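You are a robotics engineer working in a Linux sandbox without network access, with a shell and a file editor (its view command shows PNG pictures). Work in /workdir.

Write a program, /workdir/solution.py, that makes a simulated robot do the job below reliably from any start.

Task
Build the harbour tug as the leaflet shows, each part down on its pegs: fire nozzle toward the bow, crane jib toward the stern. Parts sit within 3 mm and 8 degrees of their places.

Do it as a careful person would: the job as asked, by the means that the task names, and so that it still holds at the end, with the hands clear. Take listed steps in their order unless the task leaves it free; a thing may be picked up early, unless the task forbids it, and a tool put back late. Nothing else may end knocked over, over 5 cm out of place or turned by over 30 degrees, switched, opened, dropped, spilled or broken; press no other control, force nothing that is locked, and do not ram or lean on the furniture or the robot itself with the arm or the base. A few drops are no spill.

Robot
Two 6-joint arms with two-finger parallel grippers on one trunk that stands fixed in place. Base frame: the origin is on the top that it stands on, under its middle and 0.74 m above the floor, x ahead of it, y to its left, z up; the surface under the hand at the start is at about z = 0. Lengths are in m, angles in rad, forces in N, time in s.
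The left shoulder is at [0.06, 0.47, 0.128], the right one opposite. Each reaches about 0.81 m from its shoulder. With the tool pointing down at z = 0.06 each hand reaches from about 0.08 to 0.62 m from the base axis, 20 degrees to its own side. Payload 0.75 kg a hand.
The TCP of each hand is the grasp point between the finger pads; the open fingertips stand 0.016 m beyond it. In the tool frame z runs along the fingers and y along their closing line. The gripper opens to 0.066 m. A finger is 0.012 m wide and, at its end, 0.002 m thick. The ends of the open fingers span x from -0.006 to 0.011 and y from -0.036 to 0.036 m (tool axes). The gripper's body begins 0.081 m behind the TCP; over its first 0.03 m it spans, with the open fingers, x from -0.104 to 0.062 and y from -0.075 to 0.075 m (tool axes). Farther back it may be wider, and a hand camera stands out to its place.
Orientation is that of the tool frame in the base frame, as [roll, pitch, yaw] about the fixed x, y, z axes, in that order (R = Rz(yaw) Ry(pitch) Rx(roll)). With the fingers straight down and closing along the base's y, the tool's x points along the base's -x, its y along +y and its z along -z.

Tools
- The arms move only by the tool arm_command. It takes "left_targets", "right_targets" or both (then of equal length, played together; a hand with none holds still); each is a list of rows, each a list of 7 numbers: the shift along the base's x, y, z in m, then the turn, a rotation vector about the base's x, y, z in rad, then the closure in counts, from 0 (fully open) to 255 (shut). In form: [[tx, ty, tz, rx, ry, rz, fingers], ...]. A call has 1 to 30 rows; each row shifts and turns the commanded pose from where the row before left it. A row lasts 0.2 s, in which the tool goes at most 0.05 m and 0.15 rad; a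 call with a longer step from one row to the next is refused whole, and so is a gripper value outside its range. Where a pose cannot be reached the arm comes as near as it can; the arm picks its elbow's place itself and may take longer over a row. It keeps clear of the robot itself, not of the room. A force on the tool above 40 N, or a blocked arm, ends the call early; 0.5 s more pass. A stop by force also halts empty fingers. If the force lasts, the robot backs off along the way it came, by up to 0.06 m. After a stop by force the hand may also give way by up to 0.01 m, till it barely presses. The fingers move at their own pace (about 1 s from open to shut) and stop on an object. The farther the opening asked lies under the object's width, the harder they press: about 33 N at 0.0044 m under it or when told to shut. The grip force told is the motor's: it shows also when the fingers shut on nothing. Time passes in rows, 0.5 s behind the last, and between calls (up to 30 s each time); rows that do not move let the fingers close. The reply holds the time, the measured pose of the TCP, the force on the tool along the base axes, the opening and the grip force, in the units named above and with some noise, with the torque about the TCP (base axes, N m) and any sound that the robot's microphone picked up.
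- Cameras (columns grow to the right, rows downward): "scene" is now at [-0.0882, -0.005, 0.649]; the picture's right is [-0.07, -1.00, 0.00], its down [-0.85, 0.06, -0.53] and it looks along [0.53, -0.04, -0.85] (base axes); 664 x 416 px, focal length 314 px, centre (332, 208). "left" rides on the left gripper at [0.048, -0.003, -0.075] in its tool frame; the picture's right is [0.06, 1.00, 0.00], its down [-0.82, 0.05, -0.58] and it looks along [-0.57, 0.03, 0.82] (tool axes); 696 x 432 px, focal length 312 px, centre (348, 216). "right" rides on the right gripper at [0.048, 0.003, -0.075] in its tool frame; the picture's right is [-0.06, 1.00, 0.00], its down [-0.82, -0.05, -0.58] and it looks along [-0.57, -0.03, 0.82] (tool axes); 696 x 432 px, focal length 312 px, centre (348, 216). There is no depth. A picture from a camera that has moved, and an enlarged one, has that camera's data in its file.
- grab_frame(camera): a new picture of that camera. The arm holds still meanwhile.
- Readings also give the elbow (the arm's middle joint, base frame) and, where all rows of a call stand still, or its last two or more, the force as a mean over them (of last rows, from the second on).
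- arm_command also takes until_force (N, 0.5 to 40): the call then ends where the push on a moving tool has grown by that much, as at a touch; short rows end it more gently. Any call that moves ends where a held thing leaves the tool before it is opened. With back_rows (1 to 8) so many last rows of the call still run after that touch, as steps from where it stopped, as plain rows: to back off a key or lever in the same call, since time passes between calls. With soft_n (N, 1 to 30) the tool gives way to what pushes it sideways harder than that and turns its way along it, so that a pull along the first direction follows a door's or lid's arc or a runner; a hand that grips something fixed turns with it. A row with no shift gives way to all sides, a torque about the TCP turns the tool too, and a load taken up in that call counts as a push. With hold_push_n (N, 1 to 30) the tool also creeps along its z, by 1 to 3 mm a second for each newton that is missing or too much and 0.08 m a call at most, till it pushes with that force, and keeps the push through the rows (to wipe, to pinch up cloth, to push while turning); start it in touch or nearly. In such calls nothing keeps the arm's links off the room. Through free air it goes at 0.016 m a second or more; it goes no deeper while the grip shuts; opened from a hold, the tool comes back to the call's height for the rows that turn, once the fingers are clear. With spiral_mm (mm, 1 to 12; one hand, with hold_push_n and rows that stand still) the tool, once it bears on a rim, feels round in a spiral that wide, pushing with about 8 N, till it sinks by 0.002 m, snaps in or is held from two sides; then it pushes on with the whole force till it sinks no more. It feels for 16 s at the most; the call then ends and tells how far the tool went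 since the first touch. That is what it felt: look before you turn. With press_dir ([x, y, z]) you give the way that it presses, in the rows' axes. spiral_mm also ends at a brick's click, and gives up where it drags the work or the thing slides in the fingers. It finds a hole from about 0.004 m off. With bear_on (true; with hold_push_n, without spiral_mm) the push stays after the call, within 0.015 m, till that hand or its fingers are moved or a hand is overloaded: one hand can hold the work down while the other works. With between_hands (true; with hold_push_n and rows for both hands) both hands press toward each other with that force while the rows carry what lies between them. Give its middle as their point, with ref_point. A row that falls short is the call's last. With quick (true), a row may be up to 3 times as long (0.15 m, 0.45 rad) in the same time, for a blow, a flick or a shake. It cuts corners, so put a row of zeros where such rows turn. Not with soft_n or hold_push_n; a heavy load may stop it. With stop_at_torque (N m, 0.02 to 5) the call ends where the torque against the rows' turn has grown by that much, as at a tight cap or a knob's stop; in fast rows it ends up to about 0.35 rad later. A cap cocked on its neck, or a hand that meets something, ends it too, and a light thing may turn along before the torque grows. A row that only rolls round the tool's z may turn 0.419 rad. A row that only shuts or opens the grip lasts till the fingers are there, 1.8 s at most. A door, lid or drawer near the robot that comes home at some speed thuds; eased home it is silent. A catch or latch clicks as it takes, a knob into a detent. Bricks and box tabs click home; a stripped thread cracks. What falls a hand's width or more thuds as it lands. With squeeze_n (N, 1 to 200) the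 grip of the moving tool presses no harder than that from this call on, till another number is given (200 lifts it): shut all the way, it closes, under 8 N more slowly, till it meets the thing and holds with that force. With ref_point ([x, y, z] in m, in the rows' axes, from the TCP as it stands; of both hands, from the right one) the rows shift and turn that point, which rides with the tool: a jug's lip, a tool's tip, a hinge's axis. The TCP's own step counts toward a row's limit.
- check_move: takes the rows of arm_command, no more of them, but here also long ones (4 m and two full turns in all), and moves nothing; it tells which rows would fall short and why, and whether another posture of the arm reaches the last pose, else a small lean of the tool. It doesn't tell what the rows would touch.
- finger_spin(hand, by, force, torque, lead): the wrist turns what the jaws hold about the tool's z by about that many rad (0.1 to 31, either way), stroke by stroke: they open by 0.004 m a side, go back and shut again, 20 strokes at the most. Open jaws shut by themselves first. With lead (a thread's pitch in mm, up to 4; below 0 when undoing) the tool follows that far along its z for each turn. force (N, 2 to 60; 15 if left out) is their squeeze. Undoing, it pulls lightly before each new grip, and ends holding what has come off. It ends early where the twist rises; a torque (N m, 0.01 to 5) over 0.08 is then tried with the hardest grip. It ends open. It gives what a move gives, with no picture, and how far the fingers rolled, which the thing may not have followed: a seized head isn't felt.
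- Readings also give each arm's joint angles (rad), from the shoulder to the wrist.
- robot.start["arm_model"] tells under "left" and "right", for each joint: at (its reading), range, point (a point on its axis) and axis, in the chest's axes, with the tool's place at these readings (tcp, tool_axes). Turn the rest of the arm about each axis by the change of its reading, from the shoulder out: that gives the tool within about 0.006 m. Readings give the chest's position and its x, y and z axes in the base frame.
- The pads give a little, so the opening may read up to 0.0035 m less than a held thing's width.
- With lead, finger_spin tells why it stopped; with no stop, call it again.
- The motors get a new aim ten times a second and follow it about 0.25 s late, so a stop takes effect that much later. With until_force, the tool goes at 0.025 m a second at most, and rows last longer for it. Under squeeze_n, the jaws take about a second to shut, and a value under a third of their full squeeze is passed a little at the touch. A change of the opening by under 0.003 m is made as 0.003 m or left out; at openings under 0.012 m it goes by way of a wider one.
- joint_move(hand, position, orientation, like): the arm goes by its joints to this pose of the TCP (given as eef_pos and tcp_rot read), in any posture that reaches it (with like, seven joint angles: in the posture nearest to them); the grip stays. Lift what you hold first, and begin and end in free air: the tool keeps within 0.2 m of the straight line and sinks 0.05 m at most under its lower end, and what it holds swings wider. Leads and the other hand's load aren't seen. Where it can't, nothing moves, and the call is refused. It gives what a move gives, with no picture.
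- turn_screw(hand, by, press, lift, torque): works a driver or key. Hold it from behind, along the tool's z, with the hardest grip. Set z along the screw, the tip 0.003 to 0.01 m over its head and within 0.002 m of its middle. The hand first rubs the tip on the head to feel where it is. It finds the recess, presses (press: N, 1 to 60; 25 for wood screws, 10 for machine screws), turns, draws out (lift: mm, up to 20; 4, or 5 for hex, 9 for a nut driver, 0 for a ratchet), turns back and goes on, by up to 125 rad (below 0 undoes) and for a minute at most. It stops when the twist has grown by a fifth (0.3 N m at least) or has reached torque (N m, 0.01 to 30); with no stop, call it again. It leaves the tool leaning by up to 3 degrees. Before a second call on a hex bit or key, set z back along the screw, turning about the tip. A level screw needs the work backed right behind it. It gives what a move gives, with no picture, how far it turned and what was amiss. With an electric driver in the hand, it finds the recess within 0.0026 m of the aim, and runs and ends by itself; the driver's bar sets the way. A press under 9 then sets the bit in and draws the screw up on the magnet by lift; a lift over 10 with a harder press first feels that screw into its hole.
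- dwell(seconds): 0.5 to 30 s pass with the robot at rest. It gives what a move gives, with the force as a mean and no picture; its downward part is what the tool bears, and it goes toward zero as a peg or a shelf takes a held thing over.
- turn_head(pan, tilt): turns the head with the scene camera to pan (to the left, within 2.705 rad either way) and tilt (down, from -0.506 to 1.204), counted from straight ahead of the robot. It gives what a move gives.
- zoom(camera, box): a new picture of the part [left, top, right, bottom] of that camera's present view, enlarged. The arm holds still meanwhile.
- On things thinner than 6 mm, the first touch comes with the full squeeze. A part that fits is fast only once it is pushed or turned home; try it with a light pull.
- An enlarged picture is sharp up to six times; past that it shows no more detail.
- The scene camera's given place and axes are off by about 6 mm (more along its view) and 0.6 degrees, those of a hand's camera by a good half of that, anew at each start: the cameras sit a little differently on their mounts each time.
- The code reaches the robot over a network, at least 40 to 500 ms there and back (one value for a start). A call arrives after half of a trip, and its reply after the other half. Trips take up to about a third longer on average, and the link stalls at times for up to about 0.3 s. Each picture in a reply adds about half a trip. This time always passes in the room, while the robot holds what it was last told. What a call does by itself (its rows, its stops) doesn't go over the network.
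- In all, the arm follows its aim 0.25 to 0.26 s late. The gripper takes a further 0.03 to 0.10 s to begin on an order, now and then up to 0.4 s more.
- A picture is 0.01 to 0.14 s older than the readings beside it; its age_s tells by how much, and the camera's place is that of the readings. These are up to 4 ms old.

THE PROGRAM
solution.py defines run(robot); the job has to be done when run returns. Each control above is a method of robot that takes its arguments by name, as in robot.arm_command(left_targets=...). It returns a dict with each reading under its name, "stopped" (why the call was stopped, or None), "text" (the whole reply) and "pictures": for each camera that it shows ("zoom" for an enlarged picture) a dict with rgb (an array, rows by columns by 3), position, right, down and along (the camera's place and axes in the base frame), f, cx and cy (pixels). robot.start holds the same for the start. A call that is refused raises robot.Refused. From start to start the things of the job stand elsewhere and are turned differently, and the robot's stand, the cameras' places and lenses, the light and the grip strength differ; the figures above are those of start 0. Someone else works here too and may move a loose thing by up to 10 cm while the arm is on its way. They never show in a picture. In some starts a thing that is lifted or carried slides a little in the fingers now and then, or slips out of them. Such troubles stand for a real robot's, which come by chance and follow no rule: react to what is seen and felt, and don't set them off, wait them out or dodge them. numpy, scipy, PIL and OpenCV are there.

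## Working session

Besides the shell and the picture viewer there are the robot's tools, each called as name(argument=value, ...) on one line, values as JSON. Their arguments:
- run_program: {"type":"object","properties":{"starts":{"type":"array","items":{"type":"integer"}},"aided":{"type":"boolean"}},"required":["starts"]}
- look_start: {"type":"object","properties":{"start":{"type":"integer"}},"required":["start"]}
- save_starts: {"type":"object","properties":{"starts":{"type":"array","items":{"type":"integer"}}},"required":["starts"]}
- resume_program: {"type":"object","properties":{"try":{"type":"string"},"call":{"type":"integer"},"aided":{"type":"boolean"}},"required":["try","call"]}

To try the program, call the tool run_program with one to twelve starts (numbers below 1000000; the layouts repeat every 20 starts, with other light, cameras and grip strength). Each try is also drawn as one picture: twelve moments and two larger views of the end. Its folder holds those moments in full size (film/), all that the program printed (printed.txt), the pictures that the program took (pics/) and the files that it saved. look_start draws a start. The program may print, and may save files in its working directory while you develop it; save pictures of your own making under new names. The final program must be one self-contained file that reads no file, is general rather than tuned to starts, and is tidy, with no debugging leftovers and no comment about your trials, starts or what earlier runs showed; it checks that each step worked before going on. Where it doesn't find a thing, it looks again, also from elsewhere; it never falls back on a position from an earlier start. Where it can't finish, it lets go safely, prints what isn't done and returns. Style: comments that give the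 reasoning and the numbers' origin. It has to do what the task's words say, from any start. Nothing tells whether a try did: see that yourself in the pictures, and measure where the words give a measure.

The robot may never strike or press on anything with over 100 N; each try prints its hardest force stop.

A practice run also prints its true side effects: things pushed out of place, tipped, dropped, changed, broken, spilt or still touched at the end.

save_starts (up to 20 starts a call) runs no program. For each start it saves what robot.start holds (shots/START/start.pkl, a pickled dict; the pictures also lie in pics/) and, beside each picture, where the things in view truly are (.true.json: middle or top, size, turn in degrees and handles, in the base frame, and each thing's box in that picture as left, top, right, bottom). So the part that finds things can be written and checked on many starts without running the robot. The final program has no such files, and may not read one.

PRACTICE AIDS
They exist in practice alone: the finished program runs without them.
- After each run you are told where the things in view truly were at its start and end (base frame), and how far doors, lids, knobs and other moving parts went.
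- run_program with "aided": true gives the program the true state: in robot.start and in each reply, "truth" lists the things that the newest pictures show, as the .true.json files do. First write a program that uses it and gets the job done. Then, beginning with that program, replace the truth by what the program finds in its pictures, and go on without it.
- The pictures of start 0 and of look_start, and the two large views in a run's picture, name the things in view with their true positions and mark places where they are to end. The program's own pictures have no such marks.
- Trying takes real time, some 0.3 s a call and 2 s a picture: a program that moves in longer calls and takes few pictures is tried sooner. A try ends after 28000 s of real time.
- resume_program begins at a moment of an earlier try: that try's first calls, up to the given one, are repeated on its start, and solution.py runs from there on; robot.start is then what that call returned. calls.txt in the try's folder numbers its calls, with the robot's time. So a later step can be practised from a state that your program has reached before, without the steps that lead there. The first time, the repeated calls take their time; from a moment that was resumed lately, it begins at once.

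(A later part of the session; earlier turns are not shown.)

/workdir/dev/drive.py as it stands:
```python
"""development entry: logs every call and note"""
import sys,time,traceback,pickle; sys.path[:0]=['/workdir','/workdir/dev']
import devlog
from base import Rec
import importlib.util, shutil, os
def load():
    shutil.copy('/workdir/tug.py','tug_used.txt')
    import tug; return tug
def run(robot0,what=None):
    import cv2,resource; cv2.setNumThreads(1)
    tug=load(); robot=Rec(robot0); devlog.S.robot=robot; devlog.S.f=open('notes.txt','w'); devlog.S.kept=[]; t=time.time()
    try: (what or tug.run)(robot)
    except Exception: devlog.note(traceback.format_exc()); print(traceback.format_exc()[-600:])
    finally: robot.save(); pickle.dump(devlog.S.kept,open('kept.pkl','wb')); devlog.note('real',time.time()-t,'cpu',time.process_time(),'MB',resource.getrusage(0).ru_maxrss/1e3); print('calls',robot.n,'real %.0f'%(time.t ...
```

```bash
cd /workdir; cat src/40_arm.py
```

```text
# --------------------------------------------------------------------------
# The arms.
# --------------------------------------------------------------------------

DOWN = np.diag([-1.0, 1.0, -1.0, 1.0])
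UPPER_ARM, FOREARM, HAND = 305.8, 300.0, 199.7    # from robot.start["arm_model"]
LINK_RADIUS = 42
FULL_GAP = 65.9


class Mishap(Exception):
    """Something didn't go as planned; the step is tried again from what is seen."""


class Impasse(Mishap):
    """A mishap that another try is unlikely to mend."""


class Eye:
    """A camera: `name` is the robot's word for it, `camera` its true pose."""

    def shoot(self):
        self.wide = Picture(self.robot.grab_frame(camera=self.name)["pictures"][self.name])
        return self.wide

    def zoom(self, points, border=1.15):
        """A picture that is enlarged to these points (true frame)."""
        return self.enlarge(self.wide.box_round(carry(inverse(self.camera), points), border))

    def enlarge(self, box):
        return Picture(self.robot.zoom(camera=self.name, box=box)["pictures"]["zoom"])

    def mosaic(self, points, times):
        """One picture, so many times enlarged, of those tiles that show some of the points."""
        pixels = self.shoot().project(carry(inverse(self.camera), points))
        pixels = pixels[self.wide.inside(pixels)]
        tile = self.wide.size // times
        first = np.minimum(pixels.min(0), self.wide.size - tile * (np.ptp(pixels, axis=0) // tile + 1)).clip(min=0) // 1
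        corners = np.minimum(first + tile * np.unique((pixels - first) // tile, axis=0), self.wide.size - tile)
        return stitch(self.wide, [self.enlarge([*corner, *corner + tile]) for corner in corners.tolist()])

    def covers(self):
        """What is always in this camera's view, as (shape, pose in its frame)."""
        return []


class Arm(Eye):
    """One arm, moved by poses in the true frame, with its hand camera."""

    # The opening in mm at these closures.
    CLOSURES = (255, 200, 160, 120, 80, 40, 0)
    GAPS = (0, 14, 25, 35.1, 44.9, 56.2, FULL_GAP)

    # Pictures to search are enlarged so many times, and reach so far.
    TIMES, RANGE = 2, 480

    # How far a joint stops short for its friction, as measured in free air,
    # and the least move that is asked of it (rad).
    FRICTION = np.array([1.7, 12.3, 7.2, 1.5, 3.3, 2.0]) * 1e-3
    LEAST = np.array([1, 1, 1, 0.7, 0.7, 4]) * 1e-3

    def __init__(self, robot, side):
        self.robot, self.name = robot, side
        self.sign = 1 if side == "left" else -1
        self.shoulder = np.array([60.0, 470.0 * self.sign, 128.0])
        # At rest, the hand is out of the head's view and the other hand's way.
        self.rest = upright(280, 420 * self.sign, 330) @ DOWN
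        self.take(robot.start)
        self.wide = Picture(robot.start["pictures"][side])
        self.lens = inverse(self.forward(self.joints)) @ self.wide.read
        self.mount, self.knows_mount = self.lens, False
        self.errors = np.zeros(12)
        self.aim = self.forward(self.joints)
        self.closure = 0
        self.free, self.adrift = False, True
        self.load, self.load_quality = None, 0
        self.travel, self.bias = np.zeros(6), np.zeros(6)
        # How far a joint's command leads it at rest, friction apart; it is learned further.
        self.sag = np.array([0.5, -16.8, -11.5, 0, 3, 0]) * 1e-3

    def take(self, reply):
        """Takes this arm's readings from a reply."""
        turn = Rotation.from_euler("xyz", reply[self.name + "_tcp_rot"]).as_matrix()
        self.joints = self.solve(pose(1000 * np.array(reply[self.name + "_eef_pos"]), turn))
        self.posture = list(reply[self.name + "_joint angles"])
        self.gap = 1000 * reply[self.name + "_opening"]
        self.stopped = reply["stopped"] or ("out of reach" if "out of reach" in reply["text"] else None)
        self.text = reply["text"]

    def forward(self, q):
        """The tool's pose at waist, shoulder, elbow, forearm, wrist and roll angles."""
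        upper = rotation((0, 0, q[0])) @ rotation((0, q[1], 0))
        fore = upper @ rotation((0, q[2], 0))
        hand = fore @ rotation((0, 0, q[3])) @ rotation((0, q[4], 0)) @ rotation((0, 0, q[5]))
        return pose(self.shoulder + UPPER_ARM * upper[:, 2] + FOREARM * fore[:, 2] + HAND * hand[:, 2], hand)

    def solve(self, T):
        """The joint angles for a pose, elbow up; a bend of 0 means out of reach."""
        wrist = T[:3, 3] - HAND * T[:3, 2] - self.shoulder
        waist = math.atan2(wrist[1], wrist[0])
        bend = math.acos(np.clip((wrist @ wrist - UPPER_ARM ** 2 - FOREARM ** 2) / (2 * UPPER_ARM * FOREARM), -1, 1))
        lean = (math.atan2(math.hypot(*wrist[:2]), wrist[2])
                - math.atan2(FOREARM * math.sin(bend), UPPER_ARM + FOREARM * math.cos(bend)))
        R = (rotation((0, 0, waist)) @ rotation((0, lean + bend, 0))).T @ T[:3, :3]
        return np.array([waist, lean, bend, math.atan2(R[1, 2], R[0, 2]),
                         math.acos(np.clip(R[2, 2], -1, 1)), math.atan2(R[2, 1], -R[2, 0])])

    def true_pose(self, joints, errors=None):
        """Where the tool truly is: each joint reads off by a constant, and so does the tool."""
        errors = self.errors if errors is None else errors
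        return self.forward(joints + errors[:6]) @ twist(errors[6:])

    def joints_for(self, T):
        return self.solve(T @ inverse(twist(self.errors[6:]))) - self.errors[:6]

    @property
    def tool(self):
        return self.true_pose(self.joints)

    @property
    def camera(self):
        return self.tool @ self.mount

    @staticmethod
    def in_range(q, spare=0.07):
        """Whether the joints keep so many rad from their ends, and the arm from being straight or folded."""
        return (0.2 + 3 * spare < q[2] < 2.96 - 3 * spare and abs(q[0]) < 2.8 - spare and abs(q[3]) < 1.4 - spare
                and 0.23 + spare < q[4] < 2.19 - spare and abs(q[5]) < 3.04 - spare)

    def reaches(self, T):
        return self.in_range(self.joints_for(T))

    def strain(self, T):
        """The cost of working at a pose: a nearly straight or folded arm is less exact."""
        bend = self.joints_for(T)[2]
        return 4 * (bend - np.clip(bend, 1.1, 2.3)) ** 2 if self.reaches(T) else math.inf

    def eased(self, T, pull):
        """The pose drawn up to `pull` mm toward the middle of the arm's reach, and on till it is in reach.

        There the wrist is 340 mm out, which keeps the elbow ahead of the
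        shoulder, or less where that would be over 545 mm from the shoulder.
        """
        wrist = T[:3, 3] - HAND * T[:3, 2] - self.shoulder
        middle = math.sqrt(np.clip(545 ** 2 - wrist[2] ** 2, 200 ** 2, 340 ** 2))
        for most in range(pull, pull + 300, 10):
            drawn = pose(unit(wrist * (1, 1, 0)) * np.clip(middle - math.hypot(*wrist[:2]), -most, most)) @ T
            if self.reaches(drawn):
                break
        return drawn

    def parked_at(self, T):
        return np.linalg.norm(T[:3, 3] - self.rest[:3, 3]) < 40

    def path(self, start, goal, pace):
        """Joint angles along a way that swings round the shoulder, a pace (mm) apart."""
        a, b = (self.forward(q)[:3, 3] - self.shoulder for q in (start, goal))
        swing = wrap(math.atan2(b[1], b[0]) - math.atan2(a[1], a[0]))
        count = max(1, math.ceil(max(np.linalg.norm(b - a) / pace, abs(swing) * 400 / pace,
                                     np.abs(goal - start)[3:].max() / 0.13)))
        steps = []
        for share in np.arange(1, count) / count:
            T = self.forward(start + share * (goal - start))
            radius = (1 - share) * math.hypot(*a[:2]) + share * math.hypot(*b[:2])
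            angle = math.atan2(a[1], a[0]) + share * swing
            height = (1 - share) * a[2] + share * b[2]
            T[:3, 3] = self.shoulder + (radius * math.cos(angle), radius * math.sin(angle), height)
            steps.append(self.solve(T))
        return steps + [goal]

    def leads(self, q):
        """How far each command leads its joint when that goes down, and up.

        The shoulder's friction grows with the reach, as its load does.
        """
        leads = self.sag + np.outer((-1, 1), self.FRICTION)
        leads[:, 1] -= np.array([7.3e-5, 1.4e-5]) * (UPPER_ARM * math.sin(q[1]) + FOREARM * math.sin(q[1] + q[2]) - 420)
        return leads

    def learn_lag(self):
        """Takes up how far the last move in free air left the joints behind their command.

        The sag drifts with the posture. Of what it leaves, three quarters carry over to the next move.
        """
        lag, joints = self.solve(self.aim) - self.joints, np.arange(6)
        way = (self.travel > 0).astype(int)
        miss = np.clip(lag - self.leads(self.joints)[way, joints], -0.02, 0.02)
        self.sag += 0.3 * miss * (np.abs(self.travel) > 0.02)
        low, high = off = lag - self.leads(self.joints)
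        self.bias = np.where(self.travel != 0, 0.75 * off[way, joints], np.clip(self.bias, high, low))
        self.travel = np.zeros(6)

    def steps(self, poses, pace):
        steps = [self.joints]
        for T in poses:
            steps += self.path(steps[-1], self.joints_for(T), pace)
        return steps[1:]

    def move(self, *poses, pace=35, gap=None, touch=False):
        """Moves through the poses; with `touch`, the last may lie beyond a surface."""
        if gap is not None:
            self.closure = self.closure_for(gap)
        self.follow(self.steps(poses, pace), touch)

    def follow(self, steps, touch):
        """Leads the joints through these angles, each by its friction in the way that it goes.

        What the last move was off by holds for some 100 mm of way.
        """
        if self.free:
            self.learn_lag()
        q, lag, aims = self.joints, self.solve(self.aim) - self.joints, []
        for step in steps:
            change = np.where(np.abs(step - q) * len(steps) ** 0.5 > self.LEAST, step - q, 0)
            self.bias *= math.exp(-np.linalg.norm(change[:3]) * 400 / 100)
            self.travel = np.where(self.travel * change >= 0, self.travel + change, change)
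            low, high = self.leads(step) + self.bias
            lag = np.where(change == 0, np.clip(lag, low, high), np.where(change > 0, high, low))
            aims.append(self.forward(step + lag))
            q = step
        self.free = False
        if touch:
            self.travel = np.zeros(6)
        start = self.joints
        try:
            self.send(aims)
        except Mishap:
            # At the edge of where the robot lets it go, the only sure way is back.
            if self.stopped == "out of reach":
                self.send([self.forward(q) for q in self.path(self.joints, start, 15)])
            raise
        self.free = not touch

    def send(self, aims, rest=2):
        """Sends the rows that lead through these commanded poses, then rests."""
        rows = []
        for T in aims:
            step = self.row(self.aim, T)
            parts = math.ceil(max(np.linalg.norm(step[:3]) / 0.049, np.linalg.norm(step[3:]) / 0.149, 1))
            rows += [(step / parts).tolist() + [self.closure]] * parts
            self.aim = T
        rows += [[0.0] * 6 + [self.closure]] * rest
        for first in range(0, len(rows), 30):
            self.take(self.robot.arm_command(**{self.name + "_targets": rows[first:first + 30]}))
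            if self.stopped:
                # The robot has changed its command, to near where the arm stands.
                self.aim, self.adrift, self.travel = self.forward(self.joints), True, np.zeros(6)
                #D note('   STOP', self.text)
                raise Mishap(f"the {self.name} arm was stopped: {self.stopped}")

    def rise(self):
        """Lifts the hand clear. A command that isn't known is shifted as it is, and then set anew."""
        goal = self.eased(raised(self.tool, 40), 0)
        if self.adrift:
            self.send([self.forward(q) for q in self.steps([goal], 8)])
            self.anchor()
        else:
            self.move(goal, pace=8)

    def anchor(self):
        """Sets the commanded pose outright, a little above the hand, where it isn't known."""
        aim = self.eased(raised(self.forward(self.joints), 10), 0)
        self.take(self.robot.joint_move(
            hand=self.name, position=(aim[:3, 3] / 1000).tolist(),
            orientation=Rotation.from_matrix(aim[:3, :3]).as_euler("xyz").tolist(),
            like=self.posture))
        self.aim, self.adrift, self.free = aim, False, False

    def closure_for(self, gap):
        return round(np.interp(gap, self.GAPS, self.CLOSURES))

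    def grip(self, gap):
        self.closure = self.closure_for(gap)
        self.send([], rest=3)

    def covers(self, loaded=True):
        view = inverse(self.mount)
        load = [(SHAPES[self.load.name], view @ self.load.pose)] if self.load and loaded else []
        return [(Shape(finger_pieces(self.gap, FINGER)), view)] + load

    def find_fingers(self):
        """Finds where the camera truly sits from the open fingers in its picture."""
        shape, guess = fingertips(self.gap), inverse(self.lens)
        pictures = [self.shoot(), self.zoom(carry(self.tool, shape.corners[shape.corners[:, 2] > 0]), 1.7)]
        # The camera is off by about 3 mm and 0.3 degrees.
        shift = adjoint(self.lens)
        start = slide(shape, self.wide, [guess], 11, 0.4)[0][1]
        fit = Fit(shape, pictures, guess, shift @ spread(3, 0.3) @ shift.T, start=start, rough=2.0)
        if fit.quality > 0.55:
            self.mount = inverse(fit.T)
        return fit.quality > 0.55

    def refusals(self, poses, gap, alone=False):
        """Asks the robot about a way through these poses, as it keeps clear of itself.

        Gives the rows that would fall short, counted back from the last one.
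        With `alone`, the other arm will have left by then.
        """
        steps = self.steps(poses, 35)
        aims = [self.aim] + [self.forward(q) for q in steps[::-math.ceil(len(steps) / 30)][::-1]]
        rows = [self.row(a, b).tolist() + [self.closure_for(gap)] for a, b in zip(aims, aims[1:])]
        answer = self.robot.check_move(**{self.name + "_targets": rows})["text"]
        short = re.search(r"fall short: row ([\d, ]+)", answer)
        if not short or alone and "other arm" in answer:
            return []
        return [len(rows) - int(row) for row in short[1].split(",")]

    def admits(self, T, gap):
        """Whether the robot lets the hand work at a pose. It objects up to 225 mm from its own body."""
        near = min(np.linalg.norm(T[:2, 3] - self.shoulder[:2]), np.linalg.norm(T[:2, 3])) < 230
        return not near or 0 not in self.refusals([self.eased(raised(T, 130), 60), T], gap, alone=True)

    @staticmethod
    def row(a, b):
        return np.append((b[:3, 3] - a[:3, 3]) / 1000, rotation_vector(b[:3, :3] @ a[:3, :3].T))

    def bones(self, T):
        """The upper arm's bend, the elbow and the wrist at a pose.

        The upper arm runs 300 mm straight, 0.197 rad behind its line to the elbow.
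        """
        waist, lean, bend = self.joints_for(T)[:3]
        outward = np.array([math.cos(waist), math.sin(waist), 0])
        back, upper, fore = (math.sin(a) * outward + math.cos(a) * UP for a in (lean - 0.197, lean, lean + bend))
        return self.shoulder + np.array([300 * back, UPPER_ARM * upper, UPPER_ARM * upper + FOREARM * fore])

    def body(self):
        """The links and the hand as they stand, each as (shape, pose)."""
        joints = [self.shoulder, *self.bones(self.tool)]
        links = [lathe("black", [(LINK_RADIUS, 0), (LINK_RADIUS, np.linalg.norm(b - a))], a, b - a, 8)
                 for a, b in zip(joints, joints[1:])]
        return [(Shape(links), np.eye(4)), (hand(round(self.gap)), self.tool)]
```

```bash
cd /workdir; sed -n 150,250p runs/027_start179/notes.txt | cut -c1-260; sed -n 318,332p runs/027_start179/calls.txt | cut -c1-400
```

```text
 321     stance 171 0.18 0.48 False 0.75 [ 178.83 -364.83   31.29  168.25   59.07   14.01]
 321     stance 153 0.73 0.59 True 0.75 [ 178.21 -376.5    31.83 -125.74   94.79  -22.94]
 321     stance 155 0.55 0.56 True 0.51 [ 176.57 -375.85   31.42 -171.65  -15.95  -38.21]
 321     stance 92 0.22 0.48 False 0.75 [ 204.97 -368.72   20.34  -30.28  111.05 -105.42]
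 321     stance 86 0.30 0.49 False 0.75 [ 186.98 -354.51   21.31   77.16  -60.     84.64]
 321     stance 147 0.49 0.61 False 0.75 [ 185.09 -381.62   24.03 -123.19   79.66    0.23]
 323    STOP clock: 837.0
left_eef_pos: [0.2749, 0.4103, 0.3248]
left_tcp_rot: [-3.079, -0.021, -3.133]
left_force: [-0.6, -0.4, 0.5]
left_moment: [0.0, -0.03, -0.03]
left_opening: 0.066
left_finger_force: 0.1
left_joint angles: [0.211, -0.394, 0.0, 1.639, 0.07, 1.904, 0.243]
left_elbow: [0.0009, 0.4831, 0.4279]
right_eef_pos: [0.1673, -0.3704, 0.0429]
right_tcp_rot: [2.353, 0.93, 1.119]
right_force: [-0.6, 3.1, 3.0]
right_moment: [-0.22, -0.06, -0.11]
right_opening: 0.0504
right_finger_force: 0.1
right_joint angles: [1.461, 0.279, 0.0, 2.433, -0.501, 1.508, -2.878]
right_elbow: [0.075, -0.3311, 0.4]
right hand out of reach, approached as far as the arm can: row 5 (row 5: the arm would meet the robot's body; short by 0.003 m and 0.0 rad)
right joints allow a turn about the tool's z of: [1.571, 0.0]
chest position: [-0.0, -0.0, 0.1279]
chest axes: [[1.0, 0.0, 0.0], [0.0, 1.0, 0.0], [0.0, 0.0, 1.0]]
head pan, tilt: [0.3, 0.949]
 324 MISHAP the right arm was stopped: out of reach 
 326    STOP clock: 841.3
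left_eef_pos: [0.2749, 0.4103, 0.3248]
left_tcp_rot: [-3.079, -0.021, -3.133]
left_force: [0.3, -1.0, 1.3]
left_moment: [-0.02, 0.01, -0.03]
left_opening: 0.066
left_finger_force: 0.1
left_joint angles: [0.211, -0.394, 0.0, 1.639, 0.07, 1.904, 0.243]
left_elbow: [0.0009, 0.4831, 0.4279]
right_eef_pos: [0.1596, -0.3644, 0.048]
right_tcp_rot: [2.348, 0.943, 1.113]
right_force: [0.4, 1.5, -5.7]
right_moment: [0.18, 0.02, 0.16]
right_opening: 0.0605
right_finger_force: 0.1
right_joint angles: [1.491, 0.278, 0.0, 2.41, -0.471, 1.546, -2.885]
right_elbow: [0.071, -0.331, 0.4]
right hand out of reach, approached as far as the arm can: row 1 (row 1: the arm would meet the robot's body; short by 0.008 m and 0.017 rad)
right joints allow a turn about the tool's z of: [1.571, 0.0]
chest position: [-0.0, -0.0, 0.1279]
chest axes: [[1.0, 0.0, 0.0], [0.0, 1.0, 0.0], [0.0, 0.0, 1.0]]
head pan, tilt: [0.3, 0.949]
 326 MISHAP the right arm was stopped: out of reach 
 328    STOP clock: 843.6
left_eef_pos: [0.2749, 0.4103, 0.3248]
left_tcp_rot: [-3.079, -0.021, -3.133]
left_force: [0.2, 0.1, 0.3]
left_moment: [0.01, 0.05, -0.01]
left_opening: 0.066
left_finger_force: 0.1
left_joint angles: [0.211, -0.394, 0.0, 1.639, 0.07, 1.904, 0.243]
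left_elbow: [0.0009, 0.4831, 0.4279]
right_eef_pos: [0.1595, -0.365, 0.0489]
right_tcp_rot: [2.342, 0.944, 1.108]
right_force: [0.2, -0.2, -3.7]
right_moment: [0.22, 0.09, 0.05]
right_opening: 0.0655
right_finger_force: 0.2
right_joint angles: [1.491, 0.278, 0.0, 2.41, -0.471, 1.55, -2.885]
right_elbow: [0.071, -0.331, 0.4]
right hand out of reach, approached as far as the arm can: row 1 (row 1: the arm would meet the robot's body; short by 0.007 m and 0.0 rad)
right joints allow a turn about the tool's z of: [1.571, 0.0]
chest position: [-0.0, -0.0, 0.1279]
chest axes: [[1.0, 0.0, 0.0], [0.0, 1.0, 0.0], [0.0, 0.0, 1.0]]
head pan, tilt: [0.3, 0.949]
 328 MISHAP the right arm was stopped: out of reach 
 330    STOP clock: 845.8
left_eef_pos: [0.2749, 0.4103, 0.3248]
left_tcp_rot: [-3.079, -0.021, -3.133]
left_force: [0.2, -0.8, 0.6]
left_moment: [-0.03, 0.0, -0.01]
left_opening: 0.066
left_finger_force: 0.2
left_joint angles: [0.211, -0.394, 0.0, 1.639, 0.07, 1.904, 0.243]
left_elbow: [0.0009, 0.4831, 0.4279]
right_eef_pos: [0.1595, -0.3648, 0.049]
right_tcp_rot: [2.342, 0.944, 1.108]
right_force: [1.5, 1.2, -4.3]
right_moment: [0.18, 0.05, 0.08]
right_opening: 0.0655
right_finger_force: 0.1
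right_joint angles: [1.491, 0.278, 0.0, 2.41, -0.471, 1.552, -2.885]
right_elbow: [0.071, -0.331, 0.4]
right hand out of reach, approached as far as the arm can: row 1 (row 1: the arm would meet the robot's body; short by 0.008 m and 0.0 rad)
right joints allow a turn about the tool's z of: [1.571, 0.0]
chest position: [-0.0, -0.0, 0.1279]
chest axes: [[1.0, 0.0, 0.0], [0.0, 1.0, 0.0], [0.0, 0.0, 1.0]]
head pan, tilt: [0.3, 0.949]
 330 MISHAP the right arm was stopped: out of reach 
 332    STOP clock: 848.1
left_eef_pos: [0.2749, 0.4103, 0.3248]
left_tcp_rot: [-3.079, -0.021, -3.133]
318 812.1 s arm_command
319 813.4 s arm_command
320 813.6 s grab_frame
321 814.0 s zoom
322 835.3 s arm_command
323 837.0 s arm_command
324 838.8 s arm_command
325 840.3 s arm_command
326 841.3 s arm_command
327 842.6 s arm_command
328 843.6 s arm_command
329 844.9 s arm_command
330 845.8 s arm_command
331 847.2 s arm_command
332 848.1 s arm_command
```

```bash
cd /workdir; cat src/70_build.py
```

```text
# --------------------------------------------------------------------------
# Building.
# --------------------------------------------------------------------------

class Builder:
    TRIES = 10    # at a step, before it is given up

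    def __init__(self, robot):
        self.arms = [Arm(robot, side) for side in ("left", "right")]
        head = Head(robot)
        self.gauge = Gauge(*self.arms, head)
        self.room = Room(self.gauge, self.arms)
        self.planner, self.look = Planner(self.room), Lookout(self.room, head)
        self.refused, self.upset, self.lost_near = robot.Refused, False, None

    def do(self, step):
        """Brings a step's part onto its pegs, by way of stopovers if need be."""
        for _ in range(4):
            self.advance(step)
            if step in self.room.built:
                return
        raise Impasse(f"the {step.name} comes no nearer to its place")

    def advance(self, step):
        """Brings a step's part onto its pegs, or to a place from where that can be done."""
        if step.name in self.look.missing():
            self.look.search(self.lost_near)
        parts = self.look.candidates(step.name)
        if not parts:
            raise Impasse(f"the {step.name} is nowhere to be seen")
        # Of two alike, one that sits badly on the tug comes first.
        parts = [part for part in parts if part.pose[2, 3] > DECK_HEIGHT / 2] or parts
        finishes = self.planner.finishes(step, but=parts[0])
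        for pick in itertools.islice(self.planner.choices(parts, finishes), 40):
            arm, hold = pick.arm, pick.hold
            T = pick.part.pose @ pick.turn @ hold.tool
            if self.room.go(arm, T @ LOOK, min(FULL_GAP, hold.width + TO_TAKE), [T]):
                break
        else:
            self.lost_near = parts[0].middle
            for part in parts:
                self.look.distrust(part)
            raise Impasse(f"no hand can take the {step.name}")
        #D note('PICK', step.name, arm.name, 'cost', pick.cost, 'direct', pick.direct, 'width', hold.width, 'lean', tilt_of(hold.tool @ DOWN) / DEG, 'at', tw(pick.part.pose), 'q', arm.joints_for(T))
        try:
            self.take(pick)
            if pick.direct:
                self.build_in(arm, step)
            else:
                self.set_down(arm, finishes)
        except Mishap:
            self.planner.blame(pick)
            raise

    def take(self, pick):
        """Grips a part that the hand is looking at, and lifts it."""
        arm, part, hold = pick.arm, pick.part, pick.hold
        part.pose = planned = part.pose @ pick.turn
        self.lost_near = part.middle
        if not self.look.loose_part(arm, part):
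            raise Mishap(f"the {part.name} is no longer there")
        if apart(planned, part.pose, 20, 20):
            raise Mishap(f"the {part.name} doesn't lie as it seemed to")
        T = part.pose @ hold.tool
        if self.room.clearance(arm, raised(T, 1), arm.gap, but=part) < -0.5:
            raise Mishap(f"there is no room to grip the {part.name}")
        arm.move(T @ pose((0, 0, -24)), pace=15)
        # Each move misses by 1 to 2 mm, and the next makes up for what is steady in that.
        for _ in range(4):
            arm.move(T, pace=10)
            miss = np.linalg.norm((arm.tool - T)[:3, 3])
            #D note('   pick miss', (arm.tool - T)[:3, 3])
            if miss < 2.5:
                break
        if miss > 4:
            raise Mishap(f"the {arm.name} hand doesn't get down to the {part.name}")
        arm.grip(0)
        #D note('   grip gap', arm.gap, 'of', hold.width, tw(inverse(T) @ arm.tool))
        # The pads give by up to 3.5 mm.
        if not (hold.width - 4.5 if hold.shut is None else 8) < arm.gap < hold.width + 1:
            raise Mishap(f"the fingers haven't got the {part.name} by its sides")
        # The fingers centre and square the part; along them it stays where it stood.
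        held = inverse(hold.tool if hold.shut is None else hold.shut)
        held[[0, 2], 3] = (inverse(arm.tool) @ part.pose)[[0, 2], 3]
        self.room.loose.remove(part)
        arm.load, arm.load_quality = Part(part.name, held), 0.7
        arm.move(raised(T, 25), pace=8)
        self.look.load(arm)

    def set_down(self, arm, finishes):
        """Stands the held part on the table, where a hand can take it to build it in."""
        name = arm.load.name
        for _ in range(3):
            for T in itertools.islice(self.planner.stopovers(arm, finishes), 20):
                if self.room.go(arm, raised(T, 40), then=[T]):
                    break
            else:
                raise Impasse(f"there is no free place for the {name}")
            #D note('SET DOWN', name, tw(T @ arm.load.pose))
            planned = arm.load.pose
            # A part that can't be made out is set down as it was last seen.
            with contextlib.suppress(Mishap):
                self.look.load(arm)
            if not apart(planned, arm.load.pose, 8, 6):
                break
        T = raised(T, -carry(T @ arm.load.pose, SHAPES[name].corners)[:, 2].min())
        arm.move(raised(T, 8), pace=10)
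        # The table's height is known to 3 mm, and the arm is soft.
        arm.move(raised(T, -3), pace=2.5, touch=True)
        place = arm.tool @ arm.load.pose
        #D note('   down at', tw(place))
        # A part that leans far may fall either way, and is looked for anew.
        self.lost_near = place[:3, 3]
        if stands(place):
            self.room.loose.append(Part(name, upright(*place[:2, 3], 0, yaw_of(place))))
        self.let_go(arm, TO_TAKE)
        arm.move(arm.eased(arm.tool @ LOOK, 0), pace=15)

    def let_go(self, arm, room):
        """Eases the push, opens the fingers by so much and draws them clear of the surface."""
        T = arm.tool
        arm.move(raised(T, 0.5), touch=True)
        arm.load = None
        arm.grip(min(arm.gap + 1 + room, FULL_GAP))
        arm.move(raised(T, 12), pace=6)

    def build_in(self, arm, step):
        """Carries the held part over its pegs, sets it on them and checks it there."""
        T, turn = self.carry_over(arm, step)
        # The last tries feel about, as the pegs are hidden under the part.
        for nudge in ((0, 0), (0, 0), (0, 1.2), (0, -1.2), (1.2, 0), (-1.2, 0)):
            arm.move(raised(T, HOVER), pace=8)
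            seat = self.aim(arm, step) @ turn
            #D note('   aim moved', tw(inverse(T) @ seat @ inverse(arm.load.pose)), 'q', arm.joints_for(T))
            planned, T = T, seat @ inverse(arm.load.pose)
            if (apart(planned, T, 8, 8) or not arm.reaches(T)
                    or self.room.clearance(arm, raised(T, 2), arm.gap + TO_LEAVE - 2) < -0.5):
                T, turn = self.carry_over(arm, step)
            elif self.push_home(arm, seat @ pose((*nudge, 0))):
                break
        else:
            raise Mishap(f"the {step.name} doesn't go onto its pegs")
        self.let_go(arm, TO_LEAVE)
        arm.move(arm.eased(raised(arm.tool, HOVER), 0), pace=10)
        self.check(arm, step)

    def carry_over(self, arm, step):
        """Brings the held part above its pegs. Gives the tool's pose at the seat, and the part's turn."""
        for _, turn in self.planner.seatings(arm, step, inverse(arm.load.pose), arm.gap + 1):
            T = self.gauge.hull @ self.room.seat(step) @ turn @ inverse(arm.load.pose)
            if self.room.go(arm, arm.eased(raised(T, HOVER + 22), 0), then=[raised(T, HOVER), T]):
                return T, turn
        raise Mishap(f"the {step.name} can't be set in as it is held")

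    def aim(self, arm, step):
        """Measures the held part and its seat in the same picture. Gives the seat (true frame)."""
        round_seat = carry(self.gauge.hull @ self.room.seat(step), grid((-30, 30), (-30, 30), 0))
        wide = arm.shoot()
        zoom = arm.zoom(np.vstack([carry(arm.tool @ arm.load.pose, SHAPES[step.name].corners), round_seat]), 1.1)
        self.look.load(arm, zoom)
        return self.look.seat(arm, step, [wide, zoom])

    def push_home(self, arm, seat):
        """Lowers the held part onto its pegs, and says whether it went all the way down.

        The pegs' bevels guide a part that is up to 1.5 mm off, and a move
        misses by about 1 mm. A part that lands on the pegs is tried again.
        """
        T = seat @ inverse(arm.load.pose)
        for _ in range(2):
            for height in (PEG_HEIGHT + 13, PEG_HEIGHT + 5):
                arm.move(raised(T, height), pace=5)
                #D note('   stage', height, tw(inverse(raised(seat, height)) @ arm.tool @ arm.load.pose))
            # The arm gives by about 1 mm a newton, and a part needs up to 10 N.
            for depth, stuck in ((2, PEG_HEIGHT - 0.5), (3, PEG_HEIGHT - 2), (7, PEG_HEIGHT - 2), (12, 0)):
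                arm.move(raised(T, -depth), pace=3, touch=True)
                height = (inverse(seat) @ arm.tool @ arm.load.pose)[2, 3]
                #D note('   pushed', depth, tw(inverse(seat) @ arm.tool @ arm.load.pose))
                if not 0.8 < height < stuck:
                    break
            if height < 2:
                # It may have slid up the fingers instead of down the pegs.
                self.look.load(arm)
                #D note('   seen', tw(inverse(seat) @ arm.tool @ arm.load.pose))
                return (inverse(seat) @ arm.tool @ arm.load.pose)[2, 3] < 2
        return False

    def check(self, arm, step):
        """Looks at a part that has been let go, and notes it as built if it sits in its place."""
        shape, seat = SHAPES[step.name], self.gauge.hull @ self.room.seat(step)
        # Until that is seen, it counts as a loose part, which would be set in anew.
        part = Part(step.name, seat)
        self.room.loose.append(part)
        pictures = [arm.shoot(), arm.zoom(carry(seat, shape.corners), 1.8)]
        seat = self.look.seat(arm, step, pictures, [(shape, seat)])
        fit = self.look.built_part(arm, pictures[1], step.name, seat, spread((0.5, 0.5, 1.5), (1.5, 1.5, 3)))
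        off = inverse(seat) @ arm.camera @ fit.T
        #D note('CHECK', step.name, 'q', fit.quality, tw(off))
        # The task allows 3 mm and 8 degrees.
        if fit.quality < self.look.SURE or apart(off, np.eye(4), 2.5, 6):
            raise Mishap(f"the {step.name} doesn't sit in its place")
        self.room.loose.remove(part)
        yaw = 0 if step.name == "capstan" else yaw_of(off)
        self.room.built[step] = self.room.seat(step) @ upright(*off[:2, 3].clip(-0.3, 0.3), 0, yaw)
        # Once the last of its kind is built in, any further sighting of it was wrong.
        self.room.loose = [other for other in self.room.loose if other.name in self.look.wanted()]

    def recover(self):
        """Frees both hands after a mishap."""
        for arm in self.arms:
            if arm.adrift or arm.load or not arm.parked_at(arm.tool):
                arm.grip(0 if arm.load else min(FULL_GAP, arm.gap + TO_TAKE))
                if arm.load and arm.gap < 5:
                    self.lost_near, arm.load = arm.tool[:3, 3], None
                    #D note('LOST near', self.lost_near)
                arm.rise()
        if self.look.lost_hull:
            self.look.find_hull()
        for arm in self.arms:
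            if arm.load:
                step = next(step for step in LEAFLET if step not in self.room.built)
                self.set_down(arm, self.planner.finishes(step))

    def persist(self, action, *arguments):
        """Repeats an action till it goes through, tidying up after each mishap. Says whether it did."""
        impasses = 0
        for _ in range(self.TRIES):
            try:
                if self.upset:
                    self.recover()
                self.upset = False
                action(*arguments)
                return True
            # The last two come from a fit to a picture that shows nothing of its thing.
            except (Mishap, self.refused, ValueError, IndexError) as mishap:
                #D note('MISHAP', mishap, '' if isinstance(mishap, (Mishap, self.refused)) else __import__('traceback').format_exc())
                print(f"Setback: {mishap}.")
                self.upset, impasses = True, impasses + isinstance(mishap, Impasse)
                if impasses == 3:
                    break
        return False

    def build(self):
        """Gauges both arms on the hull, finds everything else and follows the leaflet."""
        look = self.look
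        stages = [*[(arm.anchor,) for arm in self.arms], (look.find_hull,),
                  *[(look.calibrate, arm) for arm in self.arms],
                  (look.find_hull,), (look.find_furniture,), (look.search,),
                  #D (lambda: keep('room', hull=self.gauge.hull, cards=self.room.cards, wall=self.room.wall, loose=[(p.name, p.pose) for p in self.room.loose], state=self.gauge.state.copy()) or note('missing', look.missing()),),
                  *[(self.do, step) for step in LEAFLET]]
        for stage in stages:
            if not self.persist(*stage):
                break
        look.lost_hull = False
        self.persist(self.room.park_both)


def run(robot):
    builder = Builder(robot)
    builder.build()
    left = [step.name for step in LEAFLET if step not in builder.room.built]
    print("Not built in: " + ", ".join(left) + "." if left else "The tug is built.")
```

```bash
cd /workdir; grep -n POST runs/027_*/notes.txt | cut -c1-250; cat dev/droptest3.py
```

```text
runs/027_start173/notes.txt:38: 112 POST TEST
runs/027_start173/notes.txt:39: 114 POST not stopped
runs/027_start174/notes.txt:38: 118 POST TEST
runs/027_start174/notes.txt:39: 120 POST not stopped
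runs/027_start175/notes.txt:35:  99 POST TEST
runs/027_start175/notes.txt:36: 101 POST not stopped
runs/027_start176/notes.txt:37: 115 POST TEST
runs/027_start176/notes.txt:38: 117 POST not stopped
runs/027_start178/notes.txt:36: 110 POST TEST
runs/027_start178/notes.txt:37: 112 POST not stopped
runs/027_start181/notes.txt:35:  99 POST TEST
runs/027_start181/notes.txt:36: 101 POST not stopped
runs/027_start182/notes.txt:35: 102 POST TEST
runs/027_start182/notes.txt:36: 104 POST not stopped
runs/027_start183/notes.txt:37: 115 POST TEST
runs/027_start183/notes.txt:38: 117 POST not stopped
"""development only: lets the three wide parts topple off the rail, to practise fetching them out of corners"""
import sys,os,re; sys.path[:0]=['/workdir','/workdir/dev']
import drive, devlog
def what(robot):
    import tug, numpy as np
    from scipy.spatial.transform import Rotation
    b=tug.Builder(robot); rng=np.random.default_rng(int(abs(robot.start['left_eef_pos'][1])*1e5)); look=b.look
    steps=[tug.STEP_OF[n] for n in ('deckhouse','wheelhouse','roof')]; drops=set(steps)
    tug.LEAFLET[:]=steps+[s for s in tug.LEAFLET if s not in steps]
    force=rng.random()<0.5; pinches=tug.pinches; choices=b.planner.choices; S={'force':False}
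    def ch(parts,finishes):
        picks=choices(parts,finishes)
        if not S['force']: return picks
        S['force']=False; P={id(h) for h in pinches(parts[0].name)}; devlog.note('FORCING')
        return (p for p in picks if id(p.hold) not in P)
    b.planner.choices=ch
    carry_over=b.carry_over
    def co(arm,step):
        out=carry_over(arm,step)
        if step in drops:
            drops.discard(step)
            for _ in range(200):
                at=b.gauge.hull@tug.pose((rng.uniform(-120,120),rng.choice([-1,1])*rng.uniform(62,78),0))
                T=tug.pose((*at[:2,3],arm.tool[2,3]))@tug.upright(0,0,0,rng.normal(0,0.5))@tug.pose(turn=arm.tool[:3,:3])
                low=tug.raised(T,80-tug.carry(T@arm.load.pose,tug.SHAPES[step.name].corners)[:,2].min())
                if arm.reaches(low) and b.room.clearance(arm,low,65,arm.load)>8 and b.room.go(arm,low): break
            devlog.note('TEST DROP',step.name,devlog.tw(tug.inverse(b.gauge.hull)@arm.tool@arm.load.pose))
            S['force']=force
            arm.grip(min(65,arm.gap+18)); raise tug.Mishap('test drop of the '+step.name)
        return out
    b.carry_over=co
    def post():
        if S.get('post'): return
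        S['post']=True; arm=b.arms[1]
        T=arm.true_pose(arm.solve(tug.pose((72.5,-81.6,83.8),Rotation.from_euler('xyz',[3.121,-0.415,1.718]).as_matrix())))
        if min(b.room.clearance(arm,T@tug.pose((0,0,z)),66) for z in (0,30,55))>-1 and b.room.go(arm,T,52):
            devlog.note('POST TEST'); arm.move(T@tug.pose((0,0,34)),pace=15); arm.move(T@tug.pose((0,0,55)),pace=10); devlog.note('POST not stopped')
    stages=[*[(a.anchor,) for a in b.arms],(look.find_hull,),*[(look.calibrate,a) for a in b.arms],(look.find_hull,),(look.find_furniture,),(look.search,),
        (lambda: devlog.keep('room',hull=b.gauge.hull,cards=b.room.cards,wall=b.room.wall,loose=[(p.name,p.pose) for p in b.room.loose],state=b.gauge.state.copy()),),(post,),*[(b.do,s) for s in steps]]
    advance=b.advance
    def adv(step):
        try: advance(step)
        except tug.Impasse:
            devlog.keep('stuck',name=step.name,hull=b.gauge.hull,cards=b.room.cards,wall=b.room.wall,loose=[(p.name,p.pose) for p in b.room.loose],built=[s.name for s in b.room.built]); raise
    b.advance=adv
    for stage in stages:
        if not b.persist(*stage): break
    b.persist(b.room.park_both)
    print('force',force,'left',[s.name for s in steps if s not in b.room.built])
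def run(robot): drive.run(robot,what)
```

```bash
cd /workdir; cat src/50_room.py; cat runs/027_start179/calls.txt | sed -n 1,3p; ls runs/027_start179 | head -20
```

```text
# --------------------------------------------------------------------------
# The room: what stands where, and the ways of a hand through it.
# --------------------------------------------------------------------------

@dataclasses.dataclass(eq=False)
class Part:
    """A loose part. Its pose is in the true frame, or in the tool's while it is held.

    `quality` is that of its best sighting; with 0 it only counts as an obstacle.
    """

    name: str
    pose: np.ndarray
    quality: float = 1

    @property
    def middle(self):
        return carry(self.pose, SHAPES[self.name].middle)

    def meets(self, other):
        """Whether two parts are in the same place, as far as a sighting from afar can tell."""
        return np.linalg.norm((self.middle - other.middle)[:2]) < 12


class Room:
    """What is known of the things on the table, in the true frame."""

    def __init__(self, gauge, arms):
        self.gauge, self.arms = gauge, arms
        # Until they are seen, the leaflets and the wall count as close by.
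        self.cards = [upright(435, y, 0) for y in (-630, -210, 210, 630)]
        self.wall = -585
        self.loose = []
        self.built = {}    # for each step that is done, its part's pose on the hull

    def tug(self):
        """The deck's pegs and rail with all that is built in, as one shape."""
        pieces = HULL_PEGS + [(paint, carry(seat, rings)) for step, seat in self.built.items()
                              for paint, rings in SHAPES[step.name].pieces]
        return Shape(pieces + [RAIL], solids=len(pieces))

    def seat(self, step):
        """Where on the hull a step's part belongs."""
        return self.built.get(STEP_OF.get(step.support), np.eye(4)) @ pose(step.place)

    def fixtures(self):
        """All but the loose parts, as (shape, pose, the mm by which it may be off)."""
        hull = self.gauge.hull
        return [(HULL_BODY, hull, 0), (HULL, hull, 0), (ROBOT_BODY, np.eye(4), 3),
                *[(CARD, T, 5) for T in self.cards],
                *[(SHAPES[step.name], hull @ seat, 0) for step, seat in self.built.items()]]

    def things(self, but=None):
        return self.fixtures() + [(SHAPES[part.name], part.pose, 1.5) for part in self.loose if part is not but]

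    def space_round(self, points, radii, but=None):
        """The least distance from these balls to any thing, or 40 if it is more."""
        least = min(40, np.min(points[:, 1] - radii) - self.wall - 8)
        low, high = (points - radii[:, None]).min(0), (points + radii[:, None]).max(0)
        for shape, T, margin in self.things(but):
            middle = carry(T, shape.middle)
            if np.linalg.norm(middle - middle.clip(low, high)) < shape.radius + margin + max(least, 0):
                local = carry(inverse(T), points)
                near = (np.abs(local - shape.middle) - (shape.high - shape.middle)).max(1) - radii < least + margin
                if near.any():
                    space = np.min(shape.distance(local[near]) - radii[near])
                    # A leaflet takes no harm from being brushed: its margin may be used up, but counts for little.
                    least = min(least, max(space - margin, min(space, space / 6) if shape is CARD else -math.inf))
        return least

    def clearance(self, arm, T, gap, load=None, but=None):
        """How far the arm and its load keep from everything, with the tool at a pose.

        A point of the hand needs more room the farther it lies from the
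        fingertips, as the hand's lean is only known to a few degrees.
        """
        cloud = hand_cloud(round(gap))
        points, radii = carry(T, cloud), 0.05 * (TIP_REACH - cloud[:, 2])
        # A part may be seen up to 5 mm too low, and is gripped where it is seen.
        over_table = np.min(points[:, 2] - radii) + 5
        if load:
            points = np.vstack([points, carry(T @ load.pose, SHAPES[load.name].cloud)])
            radii = np.append(radii, np.zeros(len(points) - len(radii)))
        bend, elbow, wrist = arm.bones(T)
        links = np.vstack([bend, np.linspace(elbow, wrist, 10)])
        return min(over_table, self.space_round(points, radii, but),
                   self.space_round(links, np.full(len(links), LINK_RADIUS), but))

    def route(self, arm, goal, gap):
        """Poses that lead up, across and down to the goal, no higher than need be."""
        space = functools.partial(self.clearance, arm, gap=gap, load=arm.load)
        ends = np.array([arm.tool, goal])
        at_ends = np.array([space(T) for T in ends])
        low, high = sorted(ends[:, 2, 3])
        heights = [low + lift for lift in (30, 70, 120, 180) if low + lift < high - 20]
        heights += [high + lift for lift in (0, 20, 40, 70, 110, 160, 220)]
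        # A moving hand strays by up to 10 mm. Where it starts or ends closer to
        # something, it must gain room as it moves sideways. Ways are graded by that.
        berths, slacks, gains = np.array([(20, 2, 0.5), (10, 4, 0.5), (10, 4, 0.1)]).T
        best, best_grade = None, len(berths)
        for height, pull in sorted(itertools.product(heights, (0, 60, 140)), key=sum):
            way = [arm.eased(raised(T, max(0, height - T[2, 3])), pull) for T in ends] + [goal]
            steps = arm.steps(way, 14)
            meets = (np.arange(len(berths)) < best_grade) & all(arm.in_range(q, 0) for q in steps[3:])
            for q in steps[::5] + steps:
                if meets.any():
                    T = arm.true_pose(q)
                    gone = np.linalg.norm((ends - T)[:, :2, 3], axis=1)
                    meets &= space(T) >= np.minimum(berths, np.min(at_ends + np.outer(gains, gone), 1) - slacks)
            if meets.any():
                best, best_grade = way, meets.argmax()
                #D note('   route', arm.name, 'grade', best_grade, 'height', height, 'pull', pull)
            if best_grade == 0:
                break
        return best

    def go(self, arm, goal, gap=None, then=()):
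        """Takes the arm to the goal, unless there is no way there and to the poses after it."""
        for other in self.arms:
            if other is not arm and not arm.parked_at(goal):
                self.park(other)
        way = self.route(arm, goal, max(arm.gap, gap or 0))
        if way is None or arm.refusals(way + list(then), gap or arm.gap):
            #D note('   no way', arm.name, way is not None, tw(goal))
            return False
        # Each leg is a call of its own, as the arm would cut the corners.
        for T in way:
            if T is goal or apart(arm.tool, T, 8, 4):
                arm.move(T, gap=gap)
        return True

    def park(self, arm):
        if not arm.parked_at(arm.tool) and not self.go(arm, arm.rest):
            raise Mishap(f"the {arm.name} arm has no way back to its rest")

    def park_both(self):
        for arm in self.arms:
            self.park(arm)


1 0.9 s joint_move
2 1.9 s joint_move
3 2.2 s check_move
calls.txt
film
film.png
kept.pkl
log.pkl
notes.txt
pics
printed.txt
solution.py
tug_used.txt
```

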